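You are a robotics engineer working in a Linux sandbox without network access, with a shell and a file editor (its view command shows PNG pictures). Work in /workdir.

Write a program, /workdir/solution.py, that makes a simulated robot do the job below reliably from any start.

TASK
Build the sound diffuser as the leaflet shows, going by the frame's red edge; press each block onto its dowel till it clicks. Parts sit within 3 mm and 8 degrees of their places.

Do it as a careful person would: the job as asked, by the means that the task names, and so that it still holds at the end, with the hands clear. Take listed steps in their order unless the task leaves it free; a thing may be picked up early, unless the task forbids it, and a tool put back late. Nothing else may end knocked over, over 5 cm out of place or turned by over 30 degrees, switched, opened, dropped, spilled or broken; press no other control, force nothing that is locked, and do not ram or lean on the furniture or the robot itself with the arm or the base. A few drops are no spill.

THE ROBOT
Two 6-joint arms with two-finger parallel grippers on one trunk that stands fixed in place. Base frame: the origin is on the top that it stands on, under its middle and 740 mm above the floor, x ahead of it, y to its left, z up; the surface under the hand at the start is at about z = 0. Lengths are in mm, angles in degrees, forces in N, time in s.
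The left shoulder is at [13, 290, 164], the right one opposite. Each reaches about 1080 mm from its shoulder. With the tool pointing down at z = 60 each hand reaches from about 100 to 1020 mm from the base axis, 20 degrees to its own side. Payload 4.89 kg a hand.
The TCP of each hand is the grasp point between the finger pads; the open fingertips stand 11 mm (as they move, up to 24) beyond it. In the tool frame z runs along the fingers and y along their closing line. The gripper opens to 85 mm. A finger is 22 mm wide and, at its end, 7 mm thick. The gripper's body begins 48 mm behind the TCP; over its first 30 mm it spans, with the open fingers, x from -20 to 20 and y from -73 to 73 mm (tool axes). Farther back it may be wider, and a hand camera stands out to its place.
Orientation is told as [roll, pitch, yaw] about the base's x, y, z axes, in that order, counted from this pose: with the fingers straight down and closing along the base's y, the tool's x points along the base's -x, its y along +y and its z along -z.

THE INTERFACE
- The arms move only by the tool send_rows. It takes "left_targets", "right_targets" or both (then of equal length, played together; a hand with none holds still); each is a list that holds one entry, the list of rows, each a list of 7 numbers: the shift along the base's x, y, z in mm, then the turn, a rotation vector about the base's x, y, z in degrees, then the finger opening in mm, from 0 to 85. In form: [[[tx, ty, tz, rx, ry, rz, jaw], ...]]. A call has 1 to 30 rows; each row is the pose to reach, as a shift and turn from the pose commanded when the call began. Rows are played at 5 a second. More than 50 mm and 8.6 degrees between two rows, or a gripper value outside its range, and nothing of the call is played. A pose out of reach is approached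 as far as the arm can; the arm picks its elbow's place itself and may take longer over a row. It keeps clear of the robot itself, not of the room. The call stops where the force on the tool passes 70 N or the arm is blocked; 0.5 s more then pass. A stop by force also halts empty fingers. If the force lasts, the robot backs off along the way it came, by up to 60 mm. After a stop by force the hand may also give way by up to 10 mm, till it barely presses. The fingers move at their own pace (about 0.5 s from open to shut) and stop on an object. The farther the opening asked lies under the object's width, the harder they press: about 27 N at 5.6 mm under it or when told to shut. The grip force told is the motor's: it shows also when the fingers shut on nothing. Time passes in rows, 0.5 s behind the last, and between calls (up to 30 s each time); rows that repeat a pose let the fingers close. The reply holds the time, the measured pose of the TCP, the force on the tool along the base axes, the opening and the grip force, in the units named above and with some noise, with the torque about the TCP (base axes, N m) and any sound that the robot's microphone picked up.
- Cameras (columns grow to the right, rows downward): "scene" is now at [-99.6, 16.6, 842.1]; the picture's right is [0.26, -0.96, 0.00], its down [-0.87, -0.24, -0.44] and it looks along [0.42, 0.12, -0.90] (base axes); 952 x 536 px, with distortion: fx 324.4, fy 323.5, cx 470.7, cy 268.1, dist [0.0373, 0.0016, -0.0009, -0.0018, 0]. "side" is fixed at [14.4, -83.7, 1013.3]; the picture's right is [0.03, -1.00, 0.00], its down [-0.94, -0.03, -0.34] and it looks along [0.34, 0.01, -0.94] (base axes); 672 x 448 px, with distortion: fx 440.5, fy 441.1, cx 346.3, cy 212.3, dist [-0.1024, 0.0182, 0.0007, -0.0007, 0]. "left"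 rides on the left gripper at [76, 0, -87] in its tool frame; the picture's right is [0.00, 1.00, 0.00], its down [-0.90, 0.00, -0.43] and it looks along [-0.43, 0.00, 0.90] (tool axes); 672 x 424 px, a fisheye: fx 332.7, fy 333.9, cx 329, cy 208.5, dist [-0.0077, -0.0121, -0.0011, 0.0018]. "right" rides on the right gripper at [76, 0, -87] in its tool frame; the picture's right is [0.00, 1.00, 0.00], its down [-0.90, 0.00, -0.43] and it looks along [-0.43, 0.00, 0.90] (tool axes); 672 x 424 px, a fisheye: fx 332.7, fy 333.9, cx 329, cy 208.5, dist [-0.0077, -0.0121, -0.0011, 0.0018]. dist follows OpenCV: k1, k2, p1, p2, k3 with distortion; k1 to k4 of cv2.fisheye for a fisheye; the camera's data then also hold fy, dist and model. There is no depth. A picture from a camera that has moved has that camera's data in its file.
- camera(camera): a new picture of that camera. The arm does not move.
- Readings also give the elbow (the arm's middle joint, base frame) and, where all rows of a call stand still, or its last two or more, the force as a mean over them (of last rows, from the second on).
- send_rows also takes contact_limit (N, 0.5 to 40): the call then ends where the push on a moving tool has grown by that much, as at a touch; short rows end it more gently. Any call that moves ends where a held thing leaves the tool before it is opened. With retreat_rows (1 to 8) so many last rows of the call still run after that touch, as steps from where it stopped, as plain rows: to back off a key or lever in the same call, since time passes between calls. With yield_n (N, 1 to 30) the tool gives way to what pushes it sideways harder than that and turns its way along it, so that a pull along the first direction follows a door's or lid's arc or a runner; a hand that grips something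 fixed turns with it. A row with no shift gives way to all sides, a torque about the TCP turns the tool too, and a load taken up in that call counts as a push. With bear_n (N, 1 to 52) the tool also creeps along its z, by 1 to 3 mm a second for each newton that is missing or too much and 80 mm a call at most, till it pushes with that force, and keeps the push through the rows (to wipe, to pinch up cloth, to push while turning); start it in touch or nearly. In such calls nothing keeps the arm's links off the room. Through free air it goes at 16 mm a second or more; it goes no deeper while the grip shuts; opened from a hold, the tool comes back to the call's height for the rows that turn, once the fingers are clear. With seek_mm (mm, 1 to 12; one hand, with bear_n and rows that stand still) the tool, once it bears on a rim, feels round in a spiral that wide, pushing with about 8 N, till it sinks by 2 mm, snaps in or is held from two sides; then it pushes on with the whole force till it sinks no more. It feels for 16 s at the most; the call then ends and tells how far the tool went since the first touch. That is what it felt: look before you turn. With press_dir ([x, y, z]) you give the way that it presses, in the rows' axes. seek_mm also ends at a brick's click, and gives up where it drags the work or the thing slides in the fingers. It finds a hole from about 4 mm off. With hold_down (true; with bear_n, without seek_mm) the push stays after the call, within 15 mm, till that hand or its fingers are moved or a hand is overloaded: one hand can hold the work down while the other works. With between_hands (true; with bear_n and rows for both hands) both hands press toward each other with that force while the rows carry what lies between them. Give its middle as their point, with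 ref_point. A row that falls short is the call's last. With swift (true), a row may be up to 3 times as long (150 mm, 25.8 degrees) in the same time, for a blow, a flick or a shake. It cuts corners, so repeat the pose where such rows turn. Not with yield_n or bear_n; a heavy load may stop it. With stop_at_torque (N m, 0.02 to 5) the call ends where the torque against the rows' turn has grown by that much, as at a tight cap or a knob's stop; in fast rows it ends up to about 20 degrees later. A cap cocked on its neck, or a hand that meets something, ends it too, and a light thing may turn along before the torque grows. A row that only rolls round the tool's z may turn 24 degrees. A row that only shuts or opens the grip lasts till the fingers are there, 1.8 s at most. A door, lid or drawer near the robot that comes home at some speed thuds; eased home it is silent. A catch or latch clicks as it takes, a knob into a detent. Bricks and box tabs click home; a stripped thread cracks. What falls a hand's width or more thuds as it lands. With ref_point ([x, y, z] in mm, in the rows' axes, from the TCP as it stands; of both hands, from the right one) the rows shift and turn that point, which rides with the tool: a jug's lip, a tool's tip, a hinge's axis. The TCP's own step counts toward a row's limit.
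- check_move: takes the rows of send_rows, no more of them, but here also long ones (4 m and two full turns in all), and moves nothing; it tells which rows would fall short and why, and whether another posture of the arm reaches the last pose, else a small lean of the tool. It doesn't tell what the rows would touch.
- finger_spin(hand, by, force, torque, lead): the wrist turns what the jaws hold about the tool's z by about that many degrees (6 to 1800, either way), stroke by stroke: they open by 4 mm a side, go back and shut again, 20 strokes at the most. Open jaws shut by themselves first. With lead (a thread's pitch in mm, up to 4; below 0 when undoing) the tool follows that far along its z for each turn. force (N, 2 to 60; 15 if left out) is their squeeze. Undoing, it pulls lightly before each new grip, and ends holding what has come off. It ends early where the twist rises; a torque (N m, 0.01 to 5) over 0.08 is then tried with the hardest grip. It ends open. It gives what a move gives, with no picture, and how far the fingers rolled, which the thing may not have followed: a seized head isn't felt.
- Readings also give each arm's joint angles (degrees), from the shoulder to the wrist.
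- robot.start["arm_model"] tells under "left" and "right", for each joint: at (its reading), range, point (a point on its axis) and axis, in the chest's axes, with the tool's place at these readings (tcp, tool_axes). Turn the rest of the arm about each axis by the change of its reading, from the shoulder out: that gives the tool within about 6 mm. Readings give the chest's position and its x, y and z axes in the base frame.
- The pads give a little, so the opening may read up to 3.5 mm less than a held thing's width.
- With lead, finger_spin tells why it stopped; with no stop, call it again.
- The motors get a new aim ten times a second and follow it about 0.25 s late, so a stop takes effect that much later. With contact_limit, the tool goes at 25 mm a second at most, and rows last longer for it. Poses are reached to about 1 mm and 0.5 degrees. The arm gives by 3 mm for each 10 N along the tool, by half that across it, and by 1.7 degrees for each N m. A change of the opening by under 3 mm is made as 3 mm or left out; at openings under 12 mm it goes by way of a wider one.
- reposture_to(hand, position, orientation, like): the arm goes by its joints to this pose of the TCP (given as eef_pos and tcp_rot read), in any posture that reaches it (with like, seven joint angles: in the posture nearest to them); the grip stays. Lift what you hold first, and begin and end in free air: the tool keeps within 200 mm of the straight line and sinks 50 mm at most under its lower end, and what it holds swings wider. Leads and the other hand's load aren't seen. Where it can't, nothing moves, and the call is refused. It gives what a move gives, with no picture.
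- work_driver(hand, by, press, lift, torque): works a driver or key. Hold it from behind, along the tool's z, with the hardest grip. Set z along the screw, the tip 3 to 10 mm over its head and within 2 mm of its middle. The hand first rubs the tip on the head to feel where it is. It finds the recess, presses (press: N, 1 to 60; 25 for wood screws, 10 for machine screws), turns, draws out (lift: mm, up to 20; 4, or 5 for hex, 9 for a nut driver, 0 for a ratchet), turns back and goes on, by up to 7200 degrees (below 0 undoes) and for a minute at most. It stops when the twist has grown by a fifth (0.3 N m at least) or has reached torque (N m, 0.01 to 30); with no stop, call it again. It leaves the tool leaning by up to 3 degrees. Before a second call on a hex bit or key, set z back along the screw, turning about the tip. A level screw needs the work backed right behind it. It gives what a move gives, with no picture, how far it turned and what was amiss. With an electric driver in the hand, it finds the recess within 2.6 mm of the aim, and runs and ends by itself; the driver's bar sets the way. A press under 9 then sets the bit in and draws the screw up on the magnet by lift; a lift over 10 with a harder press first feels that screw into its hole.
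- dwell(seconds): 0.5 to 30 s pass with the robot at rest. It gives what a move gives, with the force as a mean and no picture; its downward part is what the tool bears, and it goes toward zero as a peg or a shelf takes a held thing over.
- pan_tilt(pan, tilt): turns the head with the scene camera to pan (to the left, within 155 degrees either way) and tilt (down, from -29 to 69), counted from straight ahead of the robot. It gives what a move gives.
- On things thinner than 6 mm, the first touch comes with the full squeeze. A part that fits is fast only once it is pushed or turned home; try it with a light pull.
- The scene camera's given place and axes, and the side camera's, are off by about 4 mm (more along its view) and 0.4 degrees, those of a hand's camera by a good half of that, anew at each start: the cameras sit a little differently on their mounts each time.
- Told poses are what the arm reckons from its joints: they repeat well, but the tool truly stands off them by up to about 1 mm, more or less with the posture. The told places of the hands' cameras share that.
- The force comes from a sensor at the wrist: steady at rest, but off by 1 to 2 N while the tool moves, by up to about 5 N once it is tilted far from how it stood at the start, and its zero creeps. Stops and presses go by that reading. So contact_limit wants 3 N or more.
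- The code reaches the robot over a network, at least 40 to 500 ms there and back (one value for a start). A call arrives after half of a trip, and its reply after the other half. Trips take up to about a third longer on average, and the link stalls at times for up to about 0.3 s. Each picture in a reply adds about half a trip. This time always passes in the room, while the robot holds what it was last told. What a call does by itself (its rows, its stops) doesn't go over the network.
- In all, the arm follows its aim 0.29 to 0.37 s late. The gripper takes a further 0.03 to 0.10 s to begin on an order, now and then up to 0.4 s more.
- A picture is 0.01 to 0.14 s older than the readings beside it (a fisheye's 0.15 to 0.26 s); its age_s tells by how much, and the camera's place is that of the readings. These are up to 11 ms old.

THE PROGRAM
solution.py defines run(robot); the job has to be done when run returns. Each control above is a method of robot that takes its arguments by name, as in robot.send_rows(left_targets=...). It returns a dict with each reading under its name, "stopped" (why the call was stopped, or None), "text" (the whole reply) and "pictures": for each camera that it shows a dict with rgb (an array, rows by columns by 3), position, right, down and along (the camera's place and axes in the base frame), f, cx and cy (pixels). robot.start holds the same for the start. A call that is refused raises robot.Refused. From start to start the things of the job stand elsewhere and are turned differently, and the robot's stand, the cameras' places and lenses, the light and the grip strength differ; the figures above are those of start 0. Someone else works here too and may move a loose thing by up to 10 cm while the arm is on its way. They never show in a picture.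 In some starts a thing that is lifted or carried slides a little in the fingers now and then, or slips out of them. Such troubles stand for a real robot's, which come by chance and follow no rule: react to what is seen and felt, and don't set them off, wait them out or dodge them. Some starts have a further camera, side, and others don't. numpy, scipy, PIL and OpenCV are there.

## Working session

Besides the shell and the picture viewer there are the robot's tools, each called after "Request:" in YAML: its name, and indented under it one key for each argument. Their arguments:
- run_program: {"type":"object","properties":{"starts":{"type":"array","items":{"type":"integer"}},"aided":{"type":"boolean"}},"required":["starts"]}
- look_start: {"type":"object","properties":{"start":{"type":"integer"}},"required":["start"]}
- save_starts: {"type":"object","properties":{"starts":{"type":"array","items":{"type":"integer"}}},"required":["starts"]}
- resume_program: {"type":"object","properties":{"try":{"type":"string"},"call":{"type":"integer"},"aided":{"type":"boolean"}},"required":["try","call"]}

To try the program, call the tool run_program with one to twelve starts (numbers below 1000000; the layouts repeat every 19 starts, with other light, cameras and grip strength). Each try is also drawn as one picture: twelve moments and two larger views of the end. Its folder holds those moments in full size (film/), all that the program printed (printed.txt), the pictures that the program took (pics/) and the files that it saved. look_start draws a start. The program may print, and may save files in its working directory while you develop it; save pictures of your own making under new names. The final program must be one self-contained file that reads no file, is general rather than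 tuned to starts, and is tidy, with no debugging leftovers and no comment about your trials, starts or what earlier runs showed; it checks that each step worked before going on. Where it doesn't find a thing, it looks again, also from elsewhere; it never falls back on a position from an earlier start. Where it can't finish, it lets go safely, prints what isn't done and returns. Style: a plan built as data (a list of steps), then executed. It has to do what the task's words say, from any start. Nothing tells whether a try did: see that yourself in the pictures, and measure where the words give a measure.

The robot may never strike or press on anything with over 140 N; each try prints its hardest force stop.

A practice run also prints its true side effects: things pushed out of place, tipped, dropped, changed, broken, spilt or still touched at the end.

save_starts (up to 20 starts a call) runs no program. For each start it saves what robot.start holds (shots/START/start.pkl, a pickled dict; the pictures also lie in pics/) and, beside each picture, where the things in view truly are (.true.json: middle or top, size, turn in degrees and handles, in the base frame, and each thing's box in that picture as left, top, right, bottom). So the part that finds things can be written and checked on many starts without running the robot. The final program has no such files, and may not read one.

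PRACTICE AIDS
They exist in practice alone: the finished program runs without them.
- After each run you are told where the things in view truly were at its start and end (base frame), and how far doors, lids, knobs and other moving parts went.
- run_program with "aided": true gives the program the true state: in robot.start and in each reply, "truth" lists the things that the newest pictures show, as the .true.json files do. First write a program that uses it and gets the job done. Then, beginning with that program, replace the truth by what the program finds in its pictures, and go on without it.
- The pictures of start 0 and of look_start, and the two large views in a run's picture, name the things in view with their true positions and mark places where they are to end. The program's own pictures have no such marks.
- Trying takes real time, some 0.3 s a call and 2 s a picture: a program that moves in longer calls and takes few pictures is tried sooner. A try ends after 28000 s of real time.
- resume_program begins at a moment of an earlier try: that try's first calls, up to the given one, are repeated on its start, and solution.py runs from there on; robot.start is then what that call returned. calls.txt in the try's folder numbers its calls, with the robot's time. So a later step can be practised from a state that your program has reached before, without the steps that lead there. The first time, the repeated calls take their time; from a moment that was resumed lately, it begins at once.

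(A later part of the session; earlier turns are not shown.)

```bash
cd /workdir; mkdir -p v; cat > mont.py <<'E'
import cv2,numpy as np,sys
def tile(ims,cols):
    h=max(i.shape[0] for i in ims); w=max(i.shape[1] for i in ims)
    rows=(len(ims)+cols-1)//cols
    o=np.zeros((rows*h,cols*w,3),np.uint8)
    for k,i in enumerate(ims):
        o[k//cols*h:k//cols*h+i.shape[0],k%cols*w:k%cols*w+i.shape[1]]=i
    return o
E
python3 -c "
from mont import *
ims=[]
for s in range(19):
    i=cv2.imread(f'shots/{s}/pics/000_side.png')
    print(s,i.shape)
    i=i.copy(); cv2.putText(i,str(s),(5,30),0,1,(255,255,255),2)
    ims.append(i)
cv2.imwrite('v/a.png',tile(ims[:6],3))
cv2.imwrite('v/b.png',tile(ims[6:12],3))
cv2.imwrite('v/c.png',tile(ims[12:18],3))
i=cv2.imread('shots/0/pics/000_side.png')
cv2.imwrite('v/d.png',cv2.resize(i[40:300,150:440],None,fx=4,fy=4,interpolation=cv2.INTER_CUBIC))
"
for s in 0 1 2 3 4; do cat shots/$s/pics/000_s*e.json; echo; cat shots/$s/pics/000_left.json; echo; done
```

```text
0 (448, 672, 3)
1 (448, 672, 3)
2 (448, 672, 3)
3 (448, 672, 3)
4 (448, 672, 3)
5 (448, 672, 3)
6 (448, 672, 3)
7 (448, 672, 3)
8 (448, 672, 3)
9 (448, 672, 3)
10 (448, 672, 3)
11 (448, 672, 3)
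12 (448, 672, 3)
13 (448, 672, 3)
14 (448, 672, 3)
15 (448, 672, 3)
16 (448, 672, 3)
17 (448, 672, 3)
18 (448, 672, 3)
{"position": [-99.6, 16.6, 842.1], "right": [0.2643, -0.9644, 0.0], "down": [-0.8662, -0.2373, -0.4398], "along": [0.4242, 0.1162, -0.8981], "f": 324.4, "cx": 470.7, "cy": 268.1, "fy": 323.5, "dist": [0.0373, 0.0016, -0.0009, -0.0018, 0], "model": "radial", "age_s": 0.093}{"time_s": 0.0, "things": [{"name": "diffuser frame", "centre": [325.0, 40.0, 18.0], "size": [180.0, 180.0, 35.0], "yaw": -98.0, "tilt": 0, "foot_top_z": [0.0, 35.0], "box": [460, 227, 543, 305]}, {"name": "cream diffuser block", "centre": [234.0, 213.0, 28.0], "size": [45.0, 45.0, 40.0], "yaw": -99.0, "tilt": 0, "foot_top_z": [8.0, 48.0], "box": [422, 263, 446, 288]}, {"name": "cream diffuser block", "centre": [242.0, -132.0, 28.0], "size": [45.0, 45.0, 40.0], "yaw": -95.0, "tilt": 0, "foot_top_z": [8.0, 48.0], "box": [547, 292, 571, 317]}, {"name": "orange diffuser block", "centre": [233.0, 311.0, 31.0], "size": [45.0, 45.0, 68.0], "yaw": 4.0, "tilt": 90, "foot_top_z": [8.0, 53.0], "box": [388, 251, 412, 281]}, {"name": "orange diffuser block", "centre": [394.0, -143.0, 31.0], "size": [45.0, 45.0, 68.0], "yaw": 33.0, "tilt": 90, "foot_top_z": [8.0, 53.0], "box": [556, 240, 587, 272]}, {"name": "teal diffuser block", "centre": [327.0, 212.0, 56.0], "size": [45.0, 45.0, 96.0], "yaw": -87.0, "tilt": 0, "foot_top_z": [8.0, 104.0], "box": [433, 225, 454, 258]}, {"name": "teal diffuser block", "centre": [319.0, -198.0, 31.0], "size": [45.0, 45.0, 96.0], "yaw": -100.0, "tilt": 90, "foot_top_z": [8.0, 53.0], "box": [566, 266, 611, 303]}, {"name": "brown diffuser block", "centre": [370.0, 294.0, 31.0], "size": [45.0, 45.0, 124.0], "yaw": 120.0, "tilt": 90, "foot_top_z": [8.0, 53.0], "box": [400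, 208, 444, 248]}, {"name": "brown diffuser block", "centre": [400.0, -218.0, 70.0], "size": [45.0, 45.0, 124.0], "yaw": -94.0, "tilt": 0, "foot_top_z": [8.0, 132.0], "box": [586, 233, 623, 273]}, {"name": "diffuser leaflet", "centre": [580.0, 55.0, 133.0], "size": [420.0, 193.0, 265.0], "yaw": -89.0, "tilt": 0, "foot_top_z": [0.0, 265.0], "box": [444, 99, 618, 235]}, {"name": "second block board", "centre": [330.0, -175.0, 4.0], "size": [160.0, 250.0, 8.0], "yaw": -90.0, "tilt": 0, "foot_top_z": [0.0, 8.0], "box": [541, 239, 609, 333]}]}{"position": [14.4, -83.7, 1013.3], "right": [0.0337, -0.9994, 0.0], "down": [-0.9408, -0.0317, -0.3374], "along": [0.3372, 0.0114, -0.9414], "f": 440.5, "cx": 346.3, "cy": 212.3, "fy": 441.1, "dist": [-0.1024, 0.0182, 0.0007, -0.0007, 0], "model": "radial", "age_s": 0.08}{"time_s": 0.0, "things": [{"name": "diffuser frame", "centre": [325.0, 40.0, 18.0], "size": [180.0, 180.0, 35.0], "yaw": -98.0, "tilt": 0, "foot_top_z": [0.0, 35.0], "box": [254, 186, 344, 273]}, {"name": "cream diffuser block", "centre": [234.0, 213.0, 28.0], "size": [45.0, 45.0, 40.0], "yaw": -99.0, "tilt": 0, "foot_top_z": [8.0, 48.0], "box": [207, 248, 236, 274]}, {"name": "cream diffuser block", "centre": [242.0, -132.0, 28.0], "size": [45.0, 45.0, 40.0], "yaw": -95.0, "tilt": 0, "foot_top_z": [8.0, 48.0], "box": [361, 250, 383, 276]}, {"name": "orange diffuser block", "centre": [233.0, 311.0, 31.0], "size": [45.0, 45.0, 68.0], "yaw": 4.0, "tilt": 90, "foot_top_z": [8.0, 53.0], "box": [166, 243, 193, 278]}, {"name": "orange diffuser block", "centre": [394.0, -143.0, 31.0], "size": [45.0, 45.0, 68.0], "yaw": 33.0, "tilt": 90, "foot_top_z": [8.0, 53.0], "box": [361, 182, 395, 220]}, {"name": "teal diffuser block", "centre": [327.0, 212.0, 56.0], "size": [45.0, 45.0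, 96.0], "yaw": -87.0, "tilt": 0, "foot_top_z": [8.0, 104.0], "box": [208, 203, 239, 235]}, {"name": "teal diffuser block", "centre": [319.0, -198.0, 31.0], "size": [45.0, 45.0, 96.0], "yaw": -100.0, "tilt": 90, "foot_top_z": [8.0, 53.0], "box": [378, 212, 425, 250]}, {"name": "brown diffuser block", "centre": [370.0, 294.0, 31.0], "size": [45.0, 45.0, 124.0], "yaw": 120.0, "tilt": 90, "foot_top_z": [8.0, 53.0], "box": [169, 177, 222, 233]}, {"name": "brown diffuser block", "centre": [400.0, -218.0, 70.0], "size": [45.0, 45.0, 124.0], "yaw": -94.0, "tilt": 0, "foot_top_z": [8.0, 132.0], "box": [398, 172, 426, 211]}, {"name": "diffuser leaflet", "centre": [580.0, 55.0, 133.0], "size": [420.0, 193.0, 265.0], "yaw": -89.0, "tilt": 0, "foot_top_z": [0.0, 265.0], "box": [191, 49, 391, 170]}, {"name": "second block board", "centre": [330.0, -175.0, 4.0], "size": [160.0, 250.0, 8.0], "yaw": -90.0, "tilt": 0, "foot_top_z": [0.0, 8.0], "box": [356, 181, 425, 283]}]}
{"position": [560.0, 69.7, 385.8], "right": [-0.0014, 1.0, -0.0001], "down": [0.9025, 0.0012, 0.4306], "along": [0.4306, 0.0004, -0.9025], "f": 332.7, "cx": 329.0, "cy": 208.5, "fy": 333.9, "dist": [-0.0077, -0.0121, -0.0011, 0.0018], "model": "fisheye", "age_s": 0.246}
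{"position": [-91.3, 6.5, 848.3], "right": [0.0936, -0.9956, 0.0], "down": [-0.8482, -0.0798, -0.5236], "along": [0.5213, 0.049, -0.852], "f": 344.4, "cx": 470.7, "cy": 268.1, "fy": 343.5, "dist": [0.0373, 0.0016, -0.0009, -0.0018, 0], "model": "radial", "age_s": 0.03}{"time_s": 0.0, "things": [{"name": "diffuser frame", "centre": [304.0, 37.0, 18.0], "size": [180.0, 180.0, 35.0], "yaw": -92.0, "tilt": 0, "foot_top_z": [0.0, 35.0], "box": [434, 274, 510, 345]}, {"name": "cream diffuser block", "centre": [355.0, 189.0, 27.0], "size": [45.0, 45.0, 40.0], "yaw": -56.0, "tilt": 14, "foot_top_z": [0.0, 54.0], "box": [409, 271, 432, 296]}, {"name": "cream diffuser block", "centre": [250.0, -100.0, 28.0], "size": [45.0, 45.0, 40.0], "yaw": -10.0, "tilt": 0, "foot_top_z": [8.0, 48.0], "box": [514, 316, 537, 342]}, {"name": "orange diffuser block", "centre": [251.0, 320.0, 31.0], "size": [45.0, 45.0, 68.0], "yaw": -1.0, "tilt": 90, "foot_top_z": [8.0, 53.0], "box": [349, 298, 375, 329]}, {"name": "orange diffuser block", "centre": [202.0, -212.0, 31.0], "size": [45.0, 45.0, 68.0], "yaw": 89.0, "tilt": 90, "foot_top_z": [8.0, 53.0], "box": [553, 332, 591, 371]}, {"name": "teal diffuser block", "centre": [272.0, 245.0, 56.0], "size": [45.0, 45.0, 96.0], "yaw": -94.0, "tilt": 0, "foot_top_z": [8.0, 104.0], "box": [376, 286, 405, 321]}, {"name": "teal diffuser block", "centre": [352.0, -109.0, 31.0], "size": [45.0, 45.0, 96.0], "yaw": 64.0, "tilt": 90, "foot_top_z": [8.0, 53.0], "box": [517, 273, 544, 314]}, {"name": "brown diffuser block", "centre": [368.0, 284.0, 31.0], "size": [45.0, 45.0, 124.0], "yaw": 69.0, "tilt": 90, "foot_top_z": [8.0, 53.0], "box": [361, 260, 410, 292]}, {"name": "brown diffuser block", "centre": [399.0, -183.0, 31.0], "size": [45.0, 45.0, 124.0], "yaw": 0.0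, "tilt": 90, "foot_top_z": [8.0, 53.0], "box": [540, 256, 575, 305]}, {"name": "diffuser leaflet", "centre": [570.0, 40.0, 133.0], "size": [420.0, 193.0, 265.0], "yaw": -90.0, "tilt": 0, "foot_top_z": [0.0, 265.0], "box": [403, 145, 569, 263]}, {"name": "second block board", "centre": [320.0, -181.0, 4.0], "size": [160.0, 250.0, 8.0], "yaw": -95.0, "tilt": 0, "foot_top_z": [0.0, 8.0], "box": [520, 266, 587, 362]}]}{"position": [-55.5, -147.4, 1094.7], "right": [0.1182, -0.993, 0.0], "down": [-0.9368, -0.1115, -0.3316], "along": [0.3293, 0.0392, -0.9434], "f": 483.1, "cx": 346.3, "cy": 212.3, "fy": 483.7, "dist": [-0.1024, 0.0182, 0.0007, -0.0007, 0], "model": "radial", "age_s": 0.058}{"time_s": 0.0, "things": [{"name": "diffuser frame", "centre": [304.0, 37.0, 18.0], "size": [180.0, 180.0, 35.0], "yaw": -92.0, "tilt": 0, "foot_top_z": [0.0, 35.0], "box": [241, 172, 330, 255]}, {"name": "cream diffuser block", "centre": [355.0, 189.0, 27.0], "size": [45.0, 45.0, 40.0], "yaw": -56.0, "tilt": 14, "foot_top_z": [0.0, 54.0], "box": [215, 170, 240, 198]}, {"name": "cream diffuser block", "centre": [250.0, -100.0, 28.0], "size": [45.0, 45.0, 40.0], "yaw": -10.0, "tilt": 0, "foot_top_z": [8.0, 48.0], "box": [329, 225, 353, 252]}, {"name": "orange diffuser block", "centre": [251.0, 320.0, 31.0], "size": [45.0, 45.0, 68.0], "yaw": -1.0, "tilt": 90, "foot_top_z": [8.0, 53.0], "box": [151, 202, 179, 235]}, {"name": "orange diffuser block", "centre": [202.0, -212.0, 31.0], "size": [45.0, 45.0, 68.0], "yaw": 89.0, "tilt": 90, "foot_top_z": [8.0, 53.0], "box": [370, 245, 405, 284]}, {"name": "teal diffuser block", "centre": [272.0, 245.0, 56.0], "size": [45.0, 45.0, 96.0], "yaw": -94.0, "tilt": 0, "foot_top_z": [8.0, 104.0], "box": [175, 191, 211, 227]}, {"name": "teal diffuser block",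 "centre": [352.0, -109.0, 31.0], "size": [45.0, 45.0, 96.0], "yaw": 64.0, "tilt": 90, "foot_top_z": [8.0, 53.0], "box": [338, 175, 363, 221]}, {"name": "brown diffuser block", "centre": [368.0, 284.0, 31.0], "size": [45.0, 45.0, 124.0], "yaw": 69.0, "tilt": 90, "foot_top_z": [8.0, 53.0], "box": [161, 157, 218, 192]}, {"name": "brown diffuser block", "centre": [399.0, -183.0, 31.0], "size": [45.0, 45.0, 124.0], "yaw": 0.0, "tilt": 90, "foot_top_z": [8.0, 53.0], "box": [361, 155, 405, 211]}, {"name": "diffuser leaflet", "centre": [570.0, 40.0, 133.0], "size": [420.0, 193.0, 265.0], "yaw": -90.0, "tilt": 0, "foot_top_z": [0.0, 265.0], "box": [199, 24, 394, 160]}, {"name": "second block board", "centre": [320.0, -181.0, 4.0], "size": [160.0, 250.0, 8.0], "yaw": -95.0, "tilt": 0, "foot_top_z": [0.0, 8.0], "box": [334, 164, 420, 270]}]}
{"position": [484.7, 18.2, 396.8], "right": [-0.0001, 1.0, -0.002], "down": [0.9023, 0.001, 0.4312], "along": [0.4312, -0.0017, -0.9023], "f": 332.7, "cx": 329.0, "cy": 208.5, "fy": 333.9, "dist": [-0.0077, -0.0121, -0.0011, 0.0018], "model": "fisheye", "age_s": 0.217}
{"position": [-102.3, 14.3, 839.4], "right": [0.2414, -0.9704, 0.0], "down": [-0.8896, -0.2213, -0.3995], "along": [0.3877, 0.0964, -0.9167], "f": 329.3, "cx": 470.7, "cy": 268.1, "fy": 328.3, "dist": [0.0373, 0.0016, -0.0009, -0.0018, 0], "model": "radial", "age_s": 0.037}{"time_s": 0.0, "things": [{"name": "diffuser frame", "centre": [222.0, 94.0, 18.0], "size": [180.0, 180.0, 35.0], "yaw": -95.0, "tilt": 0, "foot_top_z": [0.0, 35.0], "box": [427, 237, 512, 317]}, {"name": "cream diffuser block", "centre": [136.0, 263.0, 26.0], "size": [45.0, 45.0, 40.0], "yaw": 74.0, "tilt": 16, "foot_top_z": [0.0, 53.0], "box": [386, 277, 414, 300]}, {"name": "cream diffuser block", "centre":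 [145.0, -71.0, 25.0], "size": [45.0, 45.0, 40.0], "yaw": 85.0, "tilt": 16, "foot_top_z": [0.0, 51.0], "box": [516, 304, 540, 327]}, {"name": "orange diffuser block", "centre": [231.0, 339.0, 31.0], "size": [45.0, 45.0, 68.0], "yaw": 13.0, "tilt": 90, "foot_top_z": [8.0, 53.0], "box": [371, 234, 398, 266]}, {"name": "orange diffuser block", "centre": [153.0, -200.0, 31.0], "size": [45.0, 45.0, 68.0], "yaw": -119.0, "tilt": 90, "foot_top_z": [8.0, 53.0], "box": [561, 306, 600, 341]}, {"name": "teal diffuser block", "centre": [274.0, 255.0, 56.0], "size": [45.0, 45.0, 96.0], "yaw": -89.0, "tilt": 0, "foot_top_z": [8.0, 104.0], "box": [404, 221, 430, 255]}, {"name": "teal diffuser block", "centre": [263.0, -59.0, 31.0], "size": [45.0, 45.0, 96.0], "yaw": 136.0, "tilt": 90, "foot_top_z": [8.0, 53.0], "box": [521, 251, 541, 292]}, {"name": "brown diffuser block", "centre": [327.0, 364.0, 31.0], "size": [45.0, 45.0, 124.0], "yaw": 101.0, "tilt": 90, "foot_top_z": [8.0, 53.0], "box": [363, 204, 412, 234]}, {"name": "brown diffuser block", "centre": [352.0, -157.0, 31.0], "size": [45.0, 45.0, 124.0], "yaw": -175.0, "tilt": 90, "foot_top_z": [8.0, 53.0], "box": [560, 226, 586, 274]}, {"name": "diffuser leaflet", "centre": [532.0, 107.0, 133.0], "size": [420.0, 193.0, 265.0], "yaw": -90.0, "tilt": 0, "foot_top_z": [0.0, 265.0], "box": [416, 83, 591, 226]}]}{"position": [-58.6, -142.6, 1134.4], "right": [0.1215, -0.9926, 0.0], "down": [-0.9456, -0.1158, -0.3039], "along": [0.3017, 0.0369, -0.9527], "f": 456.7, "cx": 346.3, "cy": 212.3, "fy": 457.3, "dist": [-0.1024, 0.0182, 0.0007, -0.0007, 0], "model": "radial", "age_s": 0.12}{"time_s": 0.0, "things": [{"name": "diffuser frame", "centre": [222.0, 94.0, 18.0], "size": [180.0, 180.0, 35.0], "yaw": -95.0, "tilt": 0, "foot_top_z": [0.0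, 35.0], "box": [222, 188, 309, 270]}, {"name": "cream diffuser block", "centre": [136.0, 263.0, 26.0], "size": [45.0, 45.0, 40.0], "yaw": 74.0, "tilt": 16, "foot_top_z": [0.0, 53.0], "box": [179, 241, 208, 264]}, {"name": "cream diffuser block", "centre": [145.0, -71.0, 25.0], "size": [45.0, 45.0, 40.0], "yaw": 85.0, "tilt": 16, "foot_top_z": [0.0, 51.0], "box": [315, 254, 338, 277]}, {"name": "orange diffuser block", "centre": [231.0, 339.0, 31.0], "size": [45.0, 45.0, 68.0], "yaw": 13.0, "tilt": 90, "foot_top_z": [8.0, 53.0], "box": [159, 197, 186, 228]}, {"name": "orange diffuser block", "centre": [153.0, -200.0, 31.0], "size": [45.0, 45.0, 68.0], "yaw": -119.0, "tilt": 90, "foot_top_z": [8.0, 53.0], "box": [362, 250, 394, 284]}, {"name": "teal diffuser block", "centre": [274.0, 255.0, 56.0], "size": [45.0, 45.0, 96.0], "yaw": -89.0, "tilt": 0, "foot_top_z": [8.0, 104.0], "box": [188, 180, 219, 211]}, {"name": "teal diffuser block", "centre": [263.0, -59.0, 31.0], "size": [45.0, 45.0, 96.0], "yaw": 136.0, "tilt": 90, "foot_top_z": [8.0, 53.0], "box": [318, 197, 337, 239]}, {"name": "brown diffuser block", "centre": [327.0, 364.0, 31.0], "size": [45.0, 45.0, 124.0], "yaw": 101.0, "tilt": 90, "foot_top_z": [8.0, 53.0], "box": [145, 159, 199, 194]}, {"name": "brown diffuser block", "centre": [352.0, -157.0, 31.0], "size": [45.0, 45.0, 124.0], "yaw": -175.0, "tilt": 90, "foot_top_z": [8.0, 53.0], "box": [358, 163, 382, 215]}, {"name": "diffuser leaflet", "centre": [532.0, 107.0, 133.0], "size": [420.0, 193.0, 265.0], "yaw": -90.0, "tilt": 0, "foot_top_z": [0.0, 265.0], "box": [181, 36, 362, 162]}]}
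{"position": [482.3, 61.4, 405.3], "right": [-0.002, 1.0, -0.0007], "down": [0.9026, 0.0022, 0.4305], "along": [0.4305, 0.0002, -0.9026], "f": 332.7, "cx": 329.0, "cy": 208.5, "fy": 333.9, "dist": [-0.0077, -0.0121, -0.0011, 0.0018], "model": "fisheye", "age_s": 0.217}
{"position": [-98.4, -1.2, 841.2], "right": [-0.0194, -0.9998, 0.0], "down": [-0.9038, 0.0175, -0.4275], "along": [0.4274, -0.0083, -0.904], "f": 327.3, "cx": 470.7, "cy": 268.1, "fy": 326.4, "dist": [0.0373, 0.0016, -0.0009, -0.0018, 0], "model": "radial", "age_s": 0.024}{"time_s": 0.0, "things": [{"name": "diffuser frame", "centre": [246.0, 46.0, 18.0], "size": [180.0, 180.0, 35.0], "yaw": 72.0, "tilt": 0, "foot_top_z": [0.0, 35.0], "box": [401, 247, 486, 325]}, {"name": "cream diffuser block", "centre": [219.0, 212.0, 28.0], "size": [45.0, 45.0, 40.0], "yaw": -54.0, "tilt": 0, "foot_top_z": [8.0, 48.0], "box": [367, 280, 394, 307]}, {"name": "cream diffuser block", "centre": [397.0, -160.0, 28.0], "size": [45.0, 45.0, 40.0], "yaw": -10.0, "tilt": 0, "foot_top_z": [8.0, 48.0], "box": [508, 221, 526, 242]}, {"name": "orange diffuser block", "centre": [195.0, 319.0, 29.0], "size": [45.0, 45.0, 68.0], "yaw": 180.0, "tilt": 85, "foot_top_z": [0.0, 58.0], "box": [318, 289, 357, 317]}, {"name": "orange diffuser block", "centre": [207.0, -224.0, 31.0], "size": [45.0, 45.0, 68.0], "yaw": 170.0, "tilt": 90, "foot_top_z": [8.0, 53.0], "box": [534, 275, 562, 310]}, {"name": "teal diffuser block", "centre": [335.0, 212.0, 56.0], "size": [45.0, 45.0, 96.0], "yaw": -86.0, "tilt": 0, "foot_top_z": [8.0, 104.0], "box": [369, 232, 394, 265]}, {"name": "teal diffuser block", "centre": [328.0, -134.0, 56.0], "size": [45.0, 45.0, 96.0], "yaw": -78.0, "tilt": 0, "foot_top_z": [8.0, 104.0], "box": [499, 231, 524, 265]}, {"name":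 "brown diffuser block", "centre": [315.0, 324.0, 31.0], "size": [45.0, 45.0, 124.0], "yaw": 136.0, "tilt": 90, "foot_top_z": [8.0, 53.0], "box": [325, 236, 359, 286]}, {"name": "brown diffuser block", "centre": [365.0, -262.0, 30.0], "size": [45.0, 45.0, 124.0], "yaw": -86.0, "tilt": 94, "foot_top_z": [0.0, 59.0], "box": [532, 217, 577, 264]}, {"name": "diffuser leaflet", "centre": [580.0, 22.0, 133.0], "size": [420.0, 193.0, 265.0], "yaw": -88.0, "tilt": 0, "foot_top_z": [0.0, 265.0], "box": [362, 98, 531, 216]}, {"name": "second block board", "centre": [327.0, -178.0, 4.0], "size": [160.0, 250.0, 8.0], "yaw": -85.0, "tilt": 0, "foot_top_z": [0.0, 8.0], "box": [490, 218, 562, 302]}]}{"position": [204.5, -120.3, 1117.4], "right": [0.2798, -0.9601, 0.0], "down": [-0.9541, -0.2781, -0.1115], "along": [0.107, 0.0312, -0.9938], "f": 490.3, "cx": 346.3, "cy": 212.3, "fy": 491.0, "dist": [-0.1024, 0.0182, 0.0007, -0.0007, 0], "model": "radial", "age_s": 0.077}{"time_s": 0.0, "things": [{"name": "diffuser frame", "centre": [246.0, 46.0, 18.0], "size": [180.0, 180.0, 35.0], "yaw": 72.0, "tilt": 0, "foot_top_z": [0.0, 35.0], "box": [222, 175, 334, 285]}, {"name": "cream diffuser block", "centre": [219.0, 212.0, 28.0], "size": [45.0, 45.0, 40.0], "yaw": -54.0, "tilt": 0, "foot_top_z": [8.0, 48.0], "box": [188, 206, 218, 233]}, {"name": "cream diffuser block", "centre": [397.0, -160.0, 28.0], "size": [45.0, 45.0, 40.0], "yaw": -10.0, "tilt": 0, "foot_top_z": [8.0, 48.0], "box": [371, 175, 398, 204]}, {"name": "orange diffuser block", "centre": [195.0, 319.0, 29.0], "size": [45.0, 45.0, 68.0], "yaw": 180.0, "tilt": 85, "foot_top_z": [0.0, 58.0], "box": [135, 199, 177, 235]}, {"name": "orange diffuser block", "centre": [207.0, -224.0, 31.0], "size": [45.0, 45.0, 68.0], "yaw": 170.0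, "tilt": 90, "foot_top_z": [8.0, 53.0], "box": [371, 261, 408, 299]}, {"name": "teal diffuser block", "centre": [335.0, 212.0, 56.0], "size": [45.0, 45.0, 96.0], "yaw": -86.0, "tilt": 0, "foot_top_z": [8.0, 104.0], "box": [198, 152, 233, 184]}, {"name": "teal diffuser block", "centre": [328.0, -134.0, 56.0], "size": [45.0, 45.0, 96.0], "yaw": -78.0, "tilt": 0, "foot_top_z": [8.0, 104.0], "box": [355, 201, 378, 228]}, {"name": "brown diffuser block", "centre": [315.0, 324.0, 31.0], "size": [45.0, 45.0, 124.0], "yaw": 136.0, "tilt": 90, "foot_top_z": [8.0, 53.0], "box": [155, 136, 185, 195]}, {"name": "brown diffuser block", "centre": [365.0, -262.0, 30.0], "size": [45.0, 45.0, 124.0], "yaw": -86.0, "tilt": 94, "foot_top_z": [0.0, 59.0], "box": [405, 186, 446, 246]}, {"name": "diffuser leaflet", "centre": [580.0, 22.0, 133.0], "size": [420.0, 193.0, 265.0], "yaw": -88.0, "tilt": 0, "foot_top_z": [0.0, 265.0], "box": [229, 29, 445, 157]}, {"name": "second block board", "centre": [327.0, -178.0, 4.0], "size": [160.0, 250.0, 8.0], "yaw": -85.0, "tilt": 0, "foot_top_z": [0.0, 8.0], "box": [337, 163, 427, 284]}]}
{"position": [484.6, 21.5, 406.8], "right": [0.0007, 1.0, 0.0007], "down": [0.903, -0.0009, 0.4296], "along": [0.4296, 0.0003, -0.903], "f": 332.7, "cx": 329.0, "cy": 208.5, "fy": 333.9, "dist": [-0.0077, -0.0121, -0.0011, 0.0018], "model": "fisheye", "age_s": 0.23}
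{"position": [-95.9, 3.7, 843.5], "right": [0.0583, -0.9983, 0.0], "down": [-0.8865, -0.0518, -0.4598], "along": [0.4591, 0.0268, -0.888], "f": 330.7, "cx": 470.7, "cy": 268.1, "fy": 329.8, "dist": [0.0373, 0.0016, -0.0009, -0.0018, 0], "model": "radial", "age_s": 0.046}{"time_s": 0.0, "things": [{"name": "diffuser frame", "centre": [193.0, 82.0, 18.0], "size": [180.0, 180.0, 35.0], "yaw": -93.0, "tilt": 0, "foot_top_z": [0.0, 35.0], "box": [404, 281, 483, 354]}, {"name": "cream diffuser block", "centre": [179.0, 296.0, 28.0], "size": [45.0, 45.0, 40.0], "yaw": -106.0, "tilt": 0, "foot_top_z": [8.0, 48.0], "box": [347, 303, 375, 328]}, {"name": "cream diffuser block", "centre": [352.0, -83.0, 28.0], "size": [45.0, 45.0, 40.0], "yaw": -17.0, "tilt": 0, "foot_top_z": [8.0, 48.0], "box": [499, 251, 520, 275]}, {"name": "orange diffuser block", "centre": [172.0, 367.0, 31.0], "size": [45.0, 45.0, 68.0], "yaw": -136.0, "tilt": 90, "foot_top_z": [8.0, 53.0], "box": [318, 299, 351, 332]}, {"name": "orange diffuser block", "centre": [206.0, -214.0, 29.0], "size": [45.0, 45.0, 68.0], "yaw": -99.0, "tilt": 95, "foot_top_z": [0.0, 58.0], "box": [544, 297, 577, 332]}, {"name": "teal diffuser block", "centre": [271.0, 284.0, 56.0], "size": [45.0, 45.0, 96.0], "yaw": -94.0, "tilt": 0, "foot_top_z": [8.0, 104.0], "box": [355, 262, 385, 294]}, {"name": "teal diffuser block", "centre": [241.0, -93.0, 31.0], "size": [45.0, 45.0, 96.0], "yaw": -135.0, "tilt": 90, "foot_top_z": [8.0, 53.0], "box": [495, 278, 533, 321]}, {"name": "brown diffuser block", "centre": [317.0, 349.0, 31.0], "size": [45.0, 45.0, 124.0], "yaw": 125.0, "tilt": 90, "foot_top_z": [8.0, 53.0], "box": [325, 248, 378, 285]}, {"name": "brown diffuser block", "centre": [369.0, -200.0, 31.0], "size": [45.0, 45.0, 124.0], "yaw":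 -28.0, "tilt": 90, "foot_top_z": [8.0, 53.0], "box": [527, 238, 577, 280]}, {"name": "diffuser leaflet", "centre": [530.0, 103.0, 133.0], "size": [420.0, 193.0, 265.0], "yaw": -89.0, "tilt": 0, "foot_top_z": [0.0, 265.0], "box": [359, 130, 528, 241]}]}{"position": [176.8, -22.4, 1131.1], "right": [0.0451, -0.999, 0.0], "down": [-0.9894, -0.0446, -0.1381], "along": [0.138, 0.0062, -0.9904], "f": 402.9, "cx": 346.3, "cy": 212.3, "fy": 403.4, "dist": [-0.1024, 0.0182, 0.0007, -0.0007, 0], "model": "radial", "age_s": 0.055}{"time_s": 0.0, "things": [{"name": "diffuser frame", "centre": [193.0, 82.0, 18.0], "size": [180.0, 180.0, 35.0], "yaw": -93.0, "tilt": 0, "foot_top_z": [0.0, 35.0], "box": [271, 225, 343, 298]}, {"name": "cream diffuser block", "centre": [179.0, 296.0, 28.0], "size": [45.0, 45.0, 40.0], "yaw": -106.0, "tilt": 0, "foot_top_z": [8.0, 48.0], "box": [217, 252, 242, 273]}, {"name": "cream diffuser block", "centre": [352.0, -83.0, 28.0], "size": [45.0, 45.0, 40.0], "yaw": -17.0, "tilt": 0, "foot_top_z": [8.0, 48.0], "box": [359, 195, 381, 218]}, {"name": "orange diffuser block", "centre": [172.0, 367.0, 31.0], "size": [45.0, 45.0, 68.0], "yaw": -136.0, "tilt": 90, "foot_top_z": [8.0, 53.0], "box": [186, 249, 218, 278]}, {"name": "orange diffuser block", "centre": [206.0, -214.0, 29.0], "size": [45.0, 45.0, 68.0], "yaw": -99.0, "tilt": 95, "foot_top_z": [0.0, 58.0], "box": [401, 247, 431, 277]}, {"name": "teal diffuser block", "centre": [271.0, 284.0, 56.0], "size": [45.0, 45.0, 96.0], "yaw": -94.0, "tilt": 0, "foot_top_z": [8.0, 104.0], "box": [219, 217, 247, 238]}, {"name": "teal diffuser block", "centre": [241.0, -93.0, 31.0], "size": [45.0, 45.0, 96.0], "yaw": -135.0, "tilt": 90, "foot_top_z": [8.0, 53.0], "box": [356, 227, 389, 266]}, {"name": "brown diffuser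 block", "centre": [317.0, 349.0, 31.0], "size": [45.0, 45.0, 124.0], "yaw": 125.0, "tilt": 90, "foot_top_z": [8.0, 53.0], "box": [189, 194, 240, 229]}, {"name": "brown diffuser block", "centre": [369.0, -200.0, 31.0], "size": [45.0, 45.0, 124.0], "yaw": -28.0, "tilt": 90, "foot_top_z": [8.0, 53.0], "box": [389, 181, 437, 223]}, {"name": "diffuser leaflet", "centre": [530.0, 103.0, 133.0], "size": [420.0, 193.0, 265.0], "yaw": -89.0, "tilt": 0, "foot_top_z": [0.0, 265.0], "box": [211, 87, 390, 179]}]}
{"position": [474.4, 106.8, 380.3], "right": [-0.0009, 1.0, -0.0009], "down": [0.9022, 0.0012, 0.4313], "along": [0.4313, -0.0003, -0.9022], "f": 332.7, "cx": 329.0, "cy": 208.5, "fy": 333.9, "dist": [-0.0077, -0.0121, -0.0011, 0.0018], "model": "fisheye", "age_s": 0.168}
```

View /workdir/v/d.png

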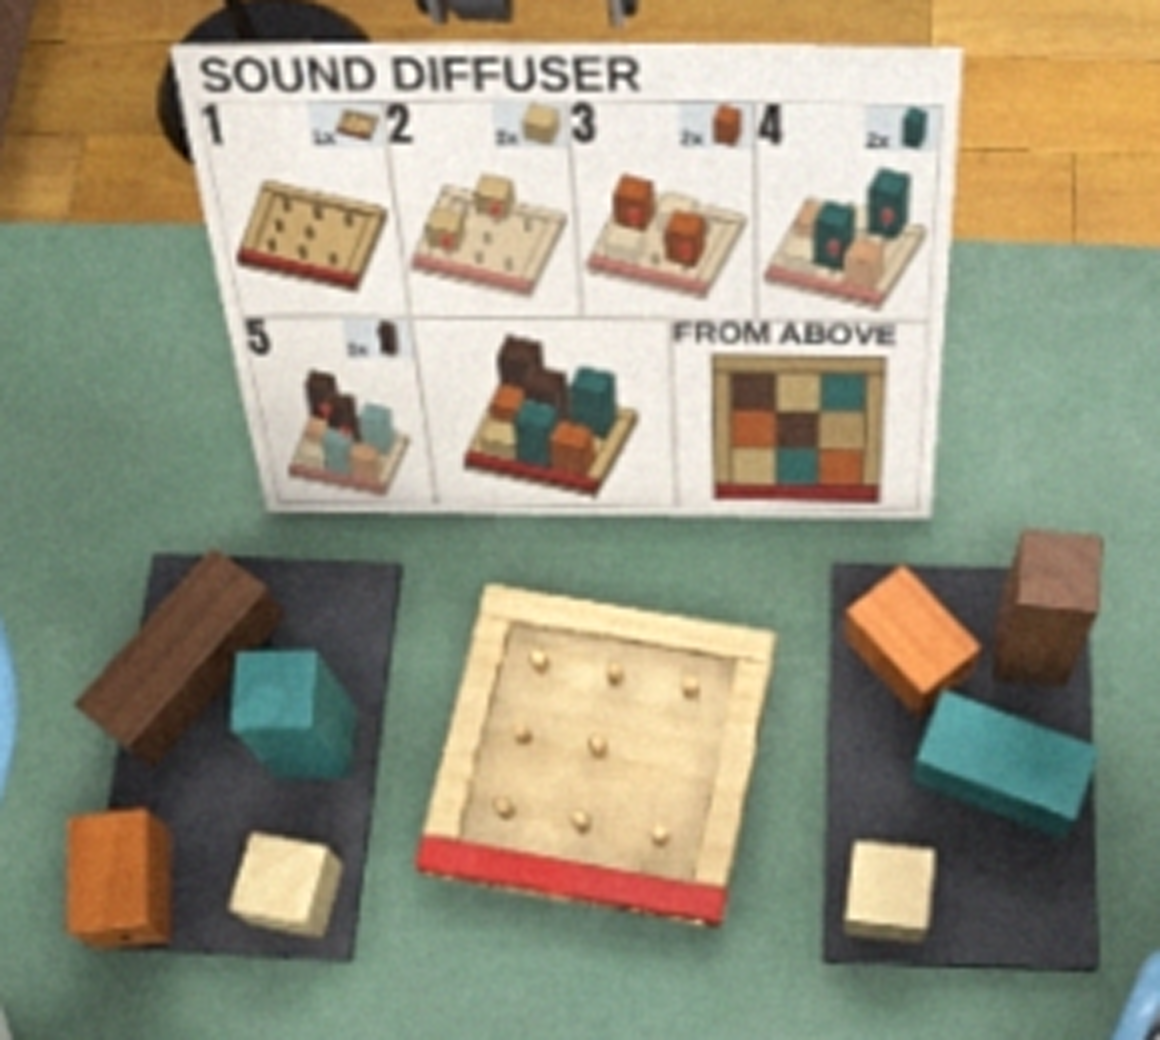

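View /workdir/v/a.png

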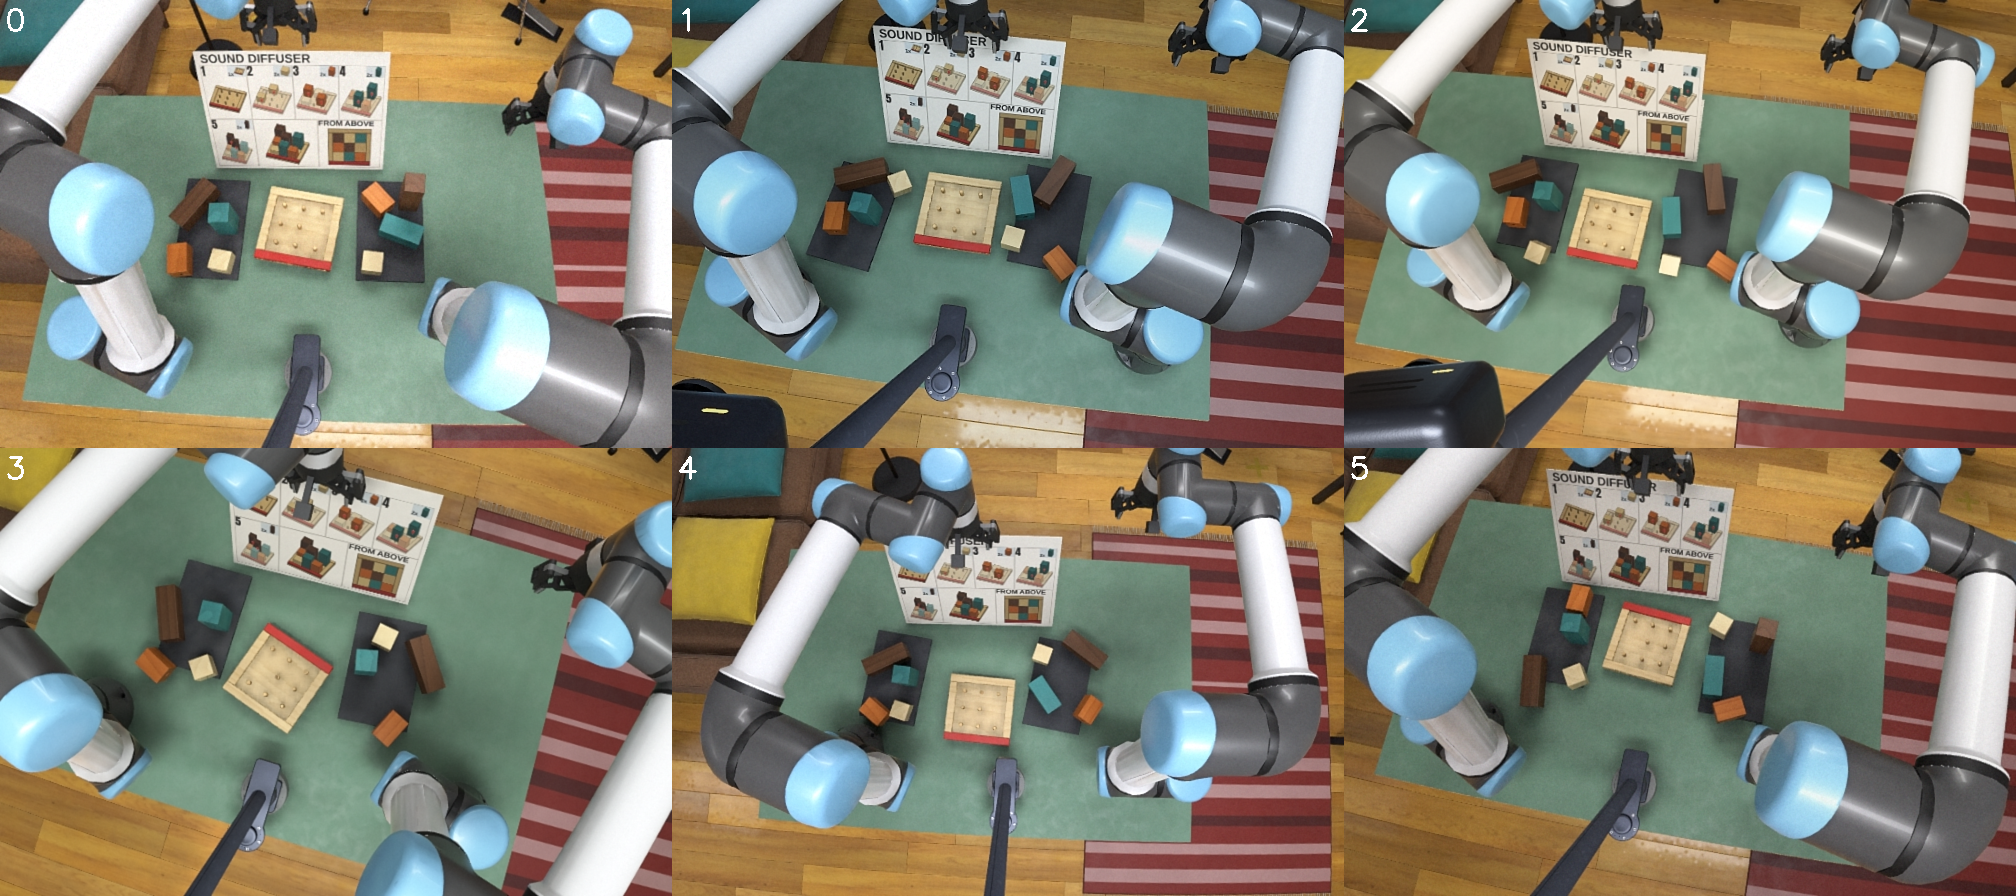

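```bash
cd /workdir; cat > cam.py <<'E'
import numpy as np,cv2,json,pickle,glob
def project(c,P):
    P=np.asarray(P,float); d=P-np.asarray(c['position'])
    x=d@np.asarray(c['right']);y=d@np.asarray(c['down']);z=d@np.asarray(c['along'])
    k=c['dist']
    if c['model']=='fisheye':
        r=np.hypot(x,y)+1e-9; t=np.arctan2(r,z); t2=t*t
        td=t*(1+t2*(k[0]+t2*(k[1]+t2*(k[2]+t2*k[3]))))
        u,v=x/r*td,y/r*td
    else:
        a,b=x/z,y/z;r2=a*a+b*b;g=1+r2*(k[0]+r2*(k[1]+r2*k[4]))
        u=a*g+2*k[2]*a*b+k[3]*(r2+2*a*a); v=b*g+k[2]*(r2+2*b*b)+2*k[3]*a*b
    return np.stack([c['f']*u+c['cx'],c['fy']*v+c['cy']],-1)
def load(s): return pickle.load(open(f'/workdir/shots/{s}/start.pkl','rb'))
def truth(s):
    T={}
    for f in glob.glob(f'/workdir/shots/{s}/pics/*.true.json'):
        for t in json.load(open(f))['things']: T[(t['name'],tuple(t['centre']))]=t
    return list(T.values())
def loadpic(p):
    c=json.load(open(p[:-4]+'.json')); c['rgb']=cv2.imread(p)[:,:,::-1].copy()
    for k in('position','right','down','along','dist'): c[k]=np.array(c[k])
    return c
def warp(c,P):
    uv=project(c,P).astype(np.float32)
    return cv2.remap(c['rgb'],uv[...,0],uv[...,1],cv2.INTER_CUBIC)
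E
python3 -c "
from mont import *
from cam import *
ims=[]
for s in range(19):
    st=load(s); t=[t for t in truth(s) if 'leaflet' in t['name']][0]
    a=np.radians(t['yaw']); ex=np.array([np.cos(a),np.sin(a),0]); ey=np.array([-np.sin(a),np.cos(a),0])
    c=np.array(t['centre']); c[2]=0
    b=c-ey*96; top=c+ey*40+[0,0,265]
    u,v=np.meshgrid(np.linspace(-230,230,400),np.linspace(1.1,-.1,300))
    P=b+u[...,None]*ex+v[...,None]*(top-b)
    i=warp(st['pictures']['side'],P)[:,:,::-1].copy();cv2.putText(i,str(s),(5,30),0,1,(255,0,255),2)
    ims.append(i)
cv2.imwrite('v/a.png',tile(ims,5))
"
```

```text
(no output)
```

View /workdir/v/a.png

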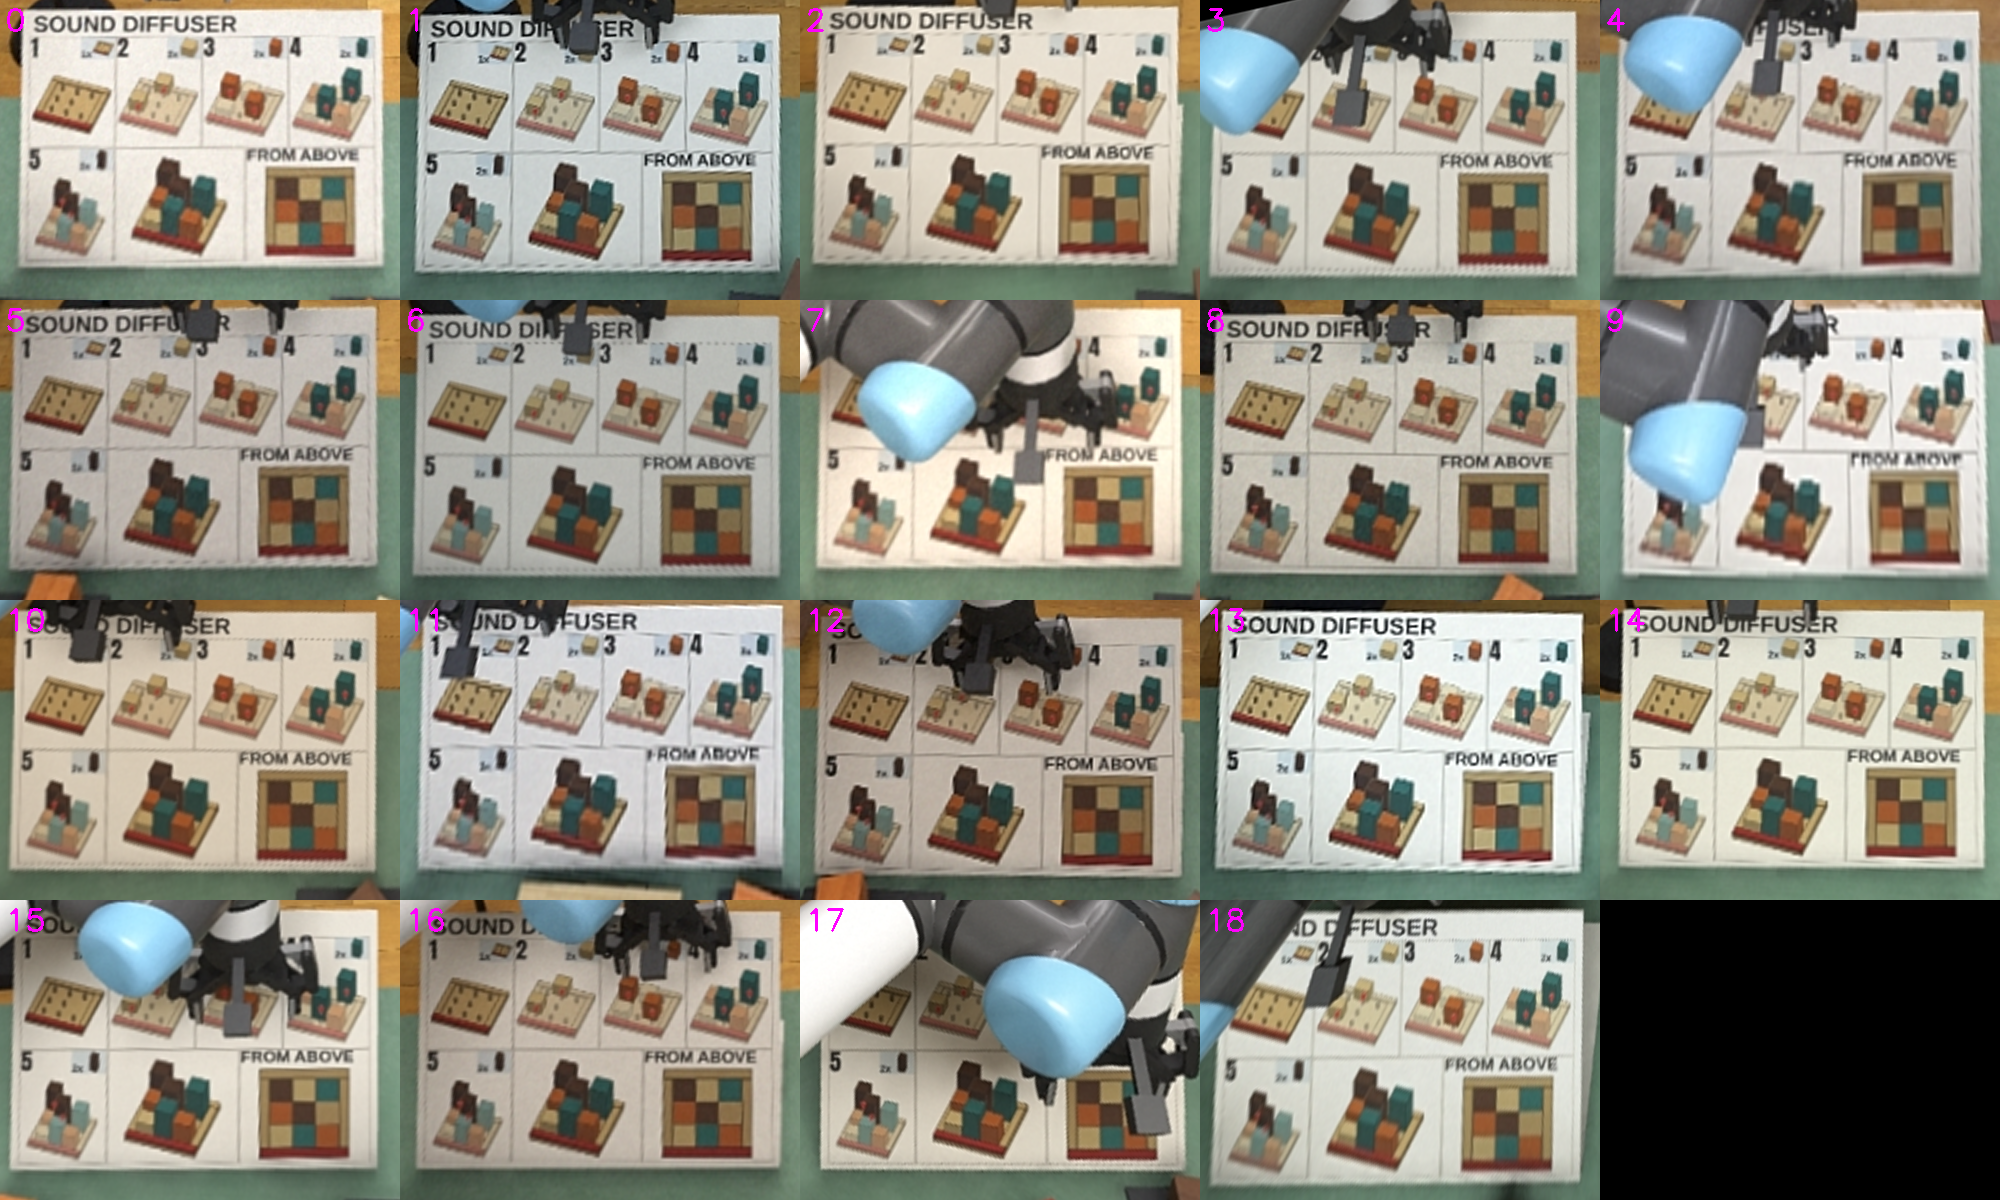

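```bash
cd /workdir; python3 -c "
from mont import *
from cam import *
ims=[]
for s in range(19):
    st=load(s)
    y,x=np.meshgrid(np.linspace(470,-400,500),np.linspace(530,70,265))
    P=np.stack([x,y,x*0+35],-1)
    i=warp(st['pictures']['side'],P)[:,:,::-1].copy();cv2.putText(i,str(s),(5,30),0,1,(255,0,255),2)
    ims.append(i)
cv2.imwrite('v/a.png',tile(ims,4))
"
```

```text
(no output)
```

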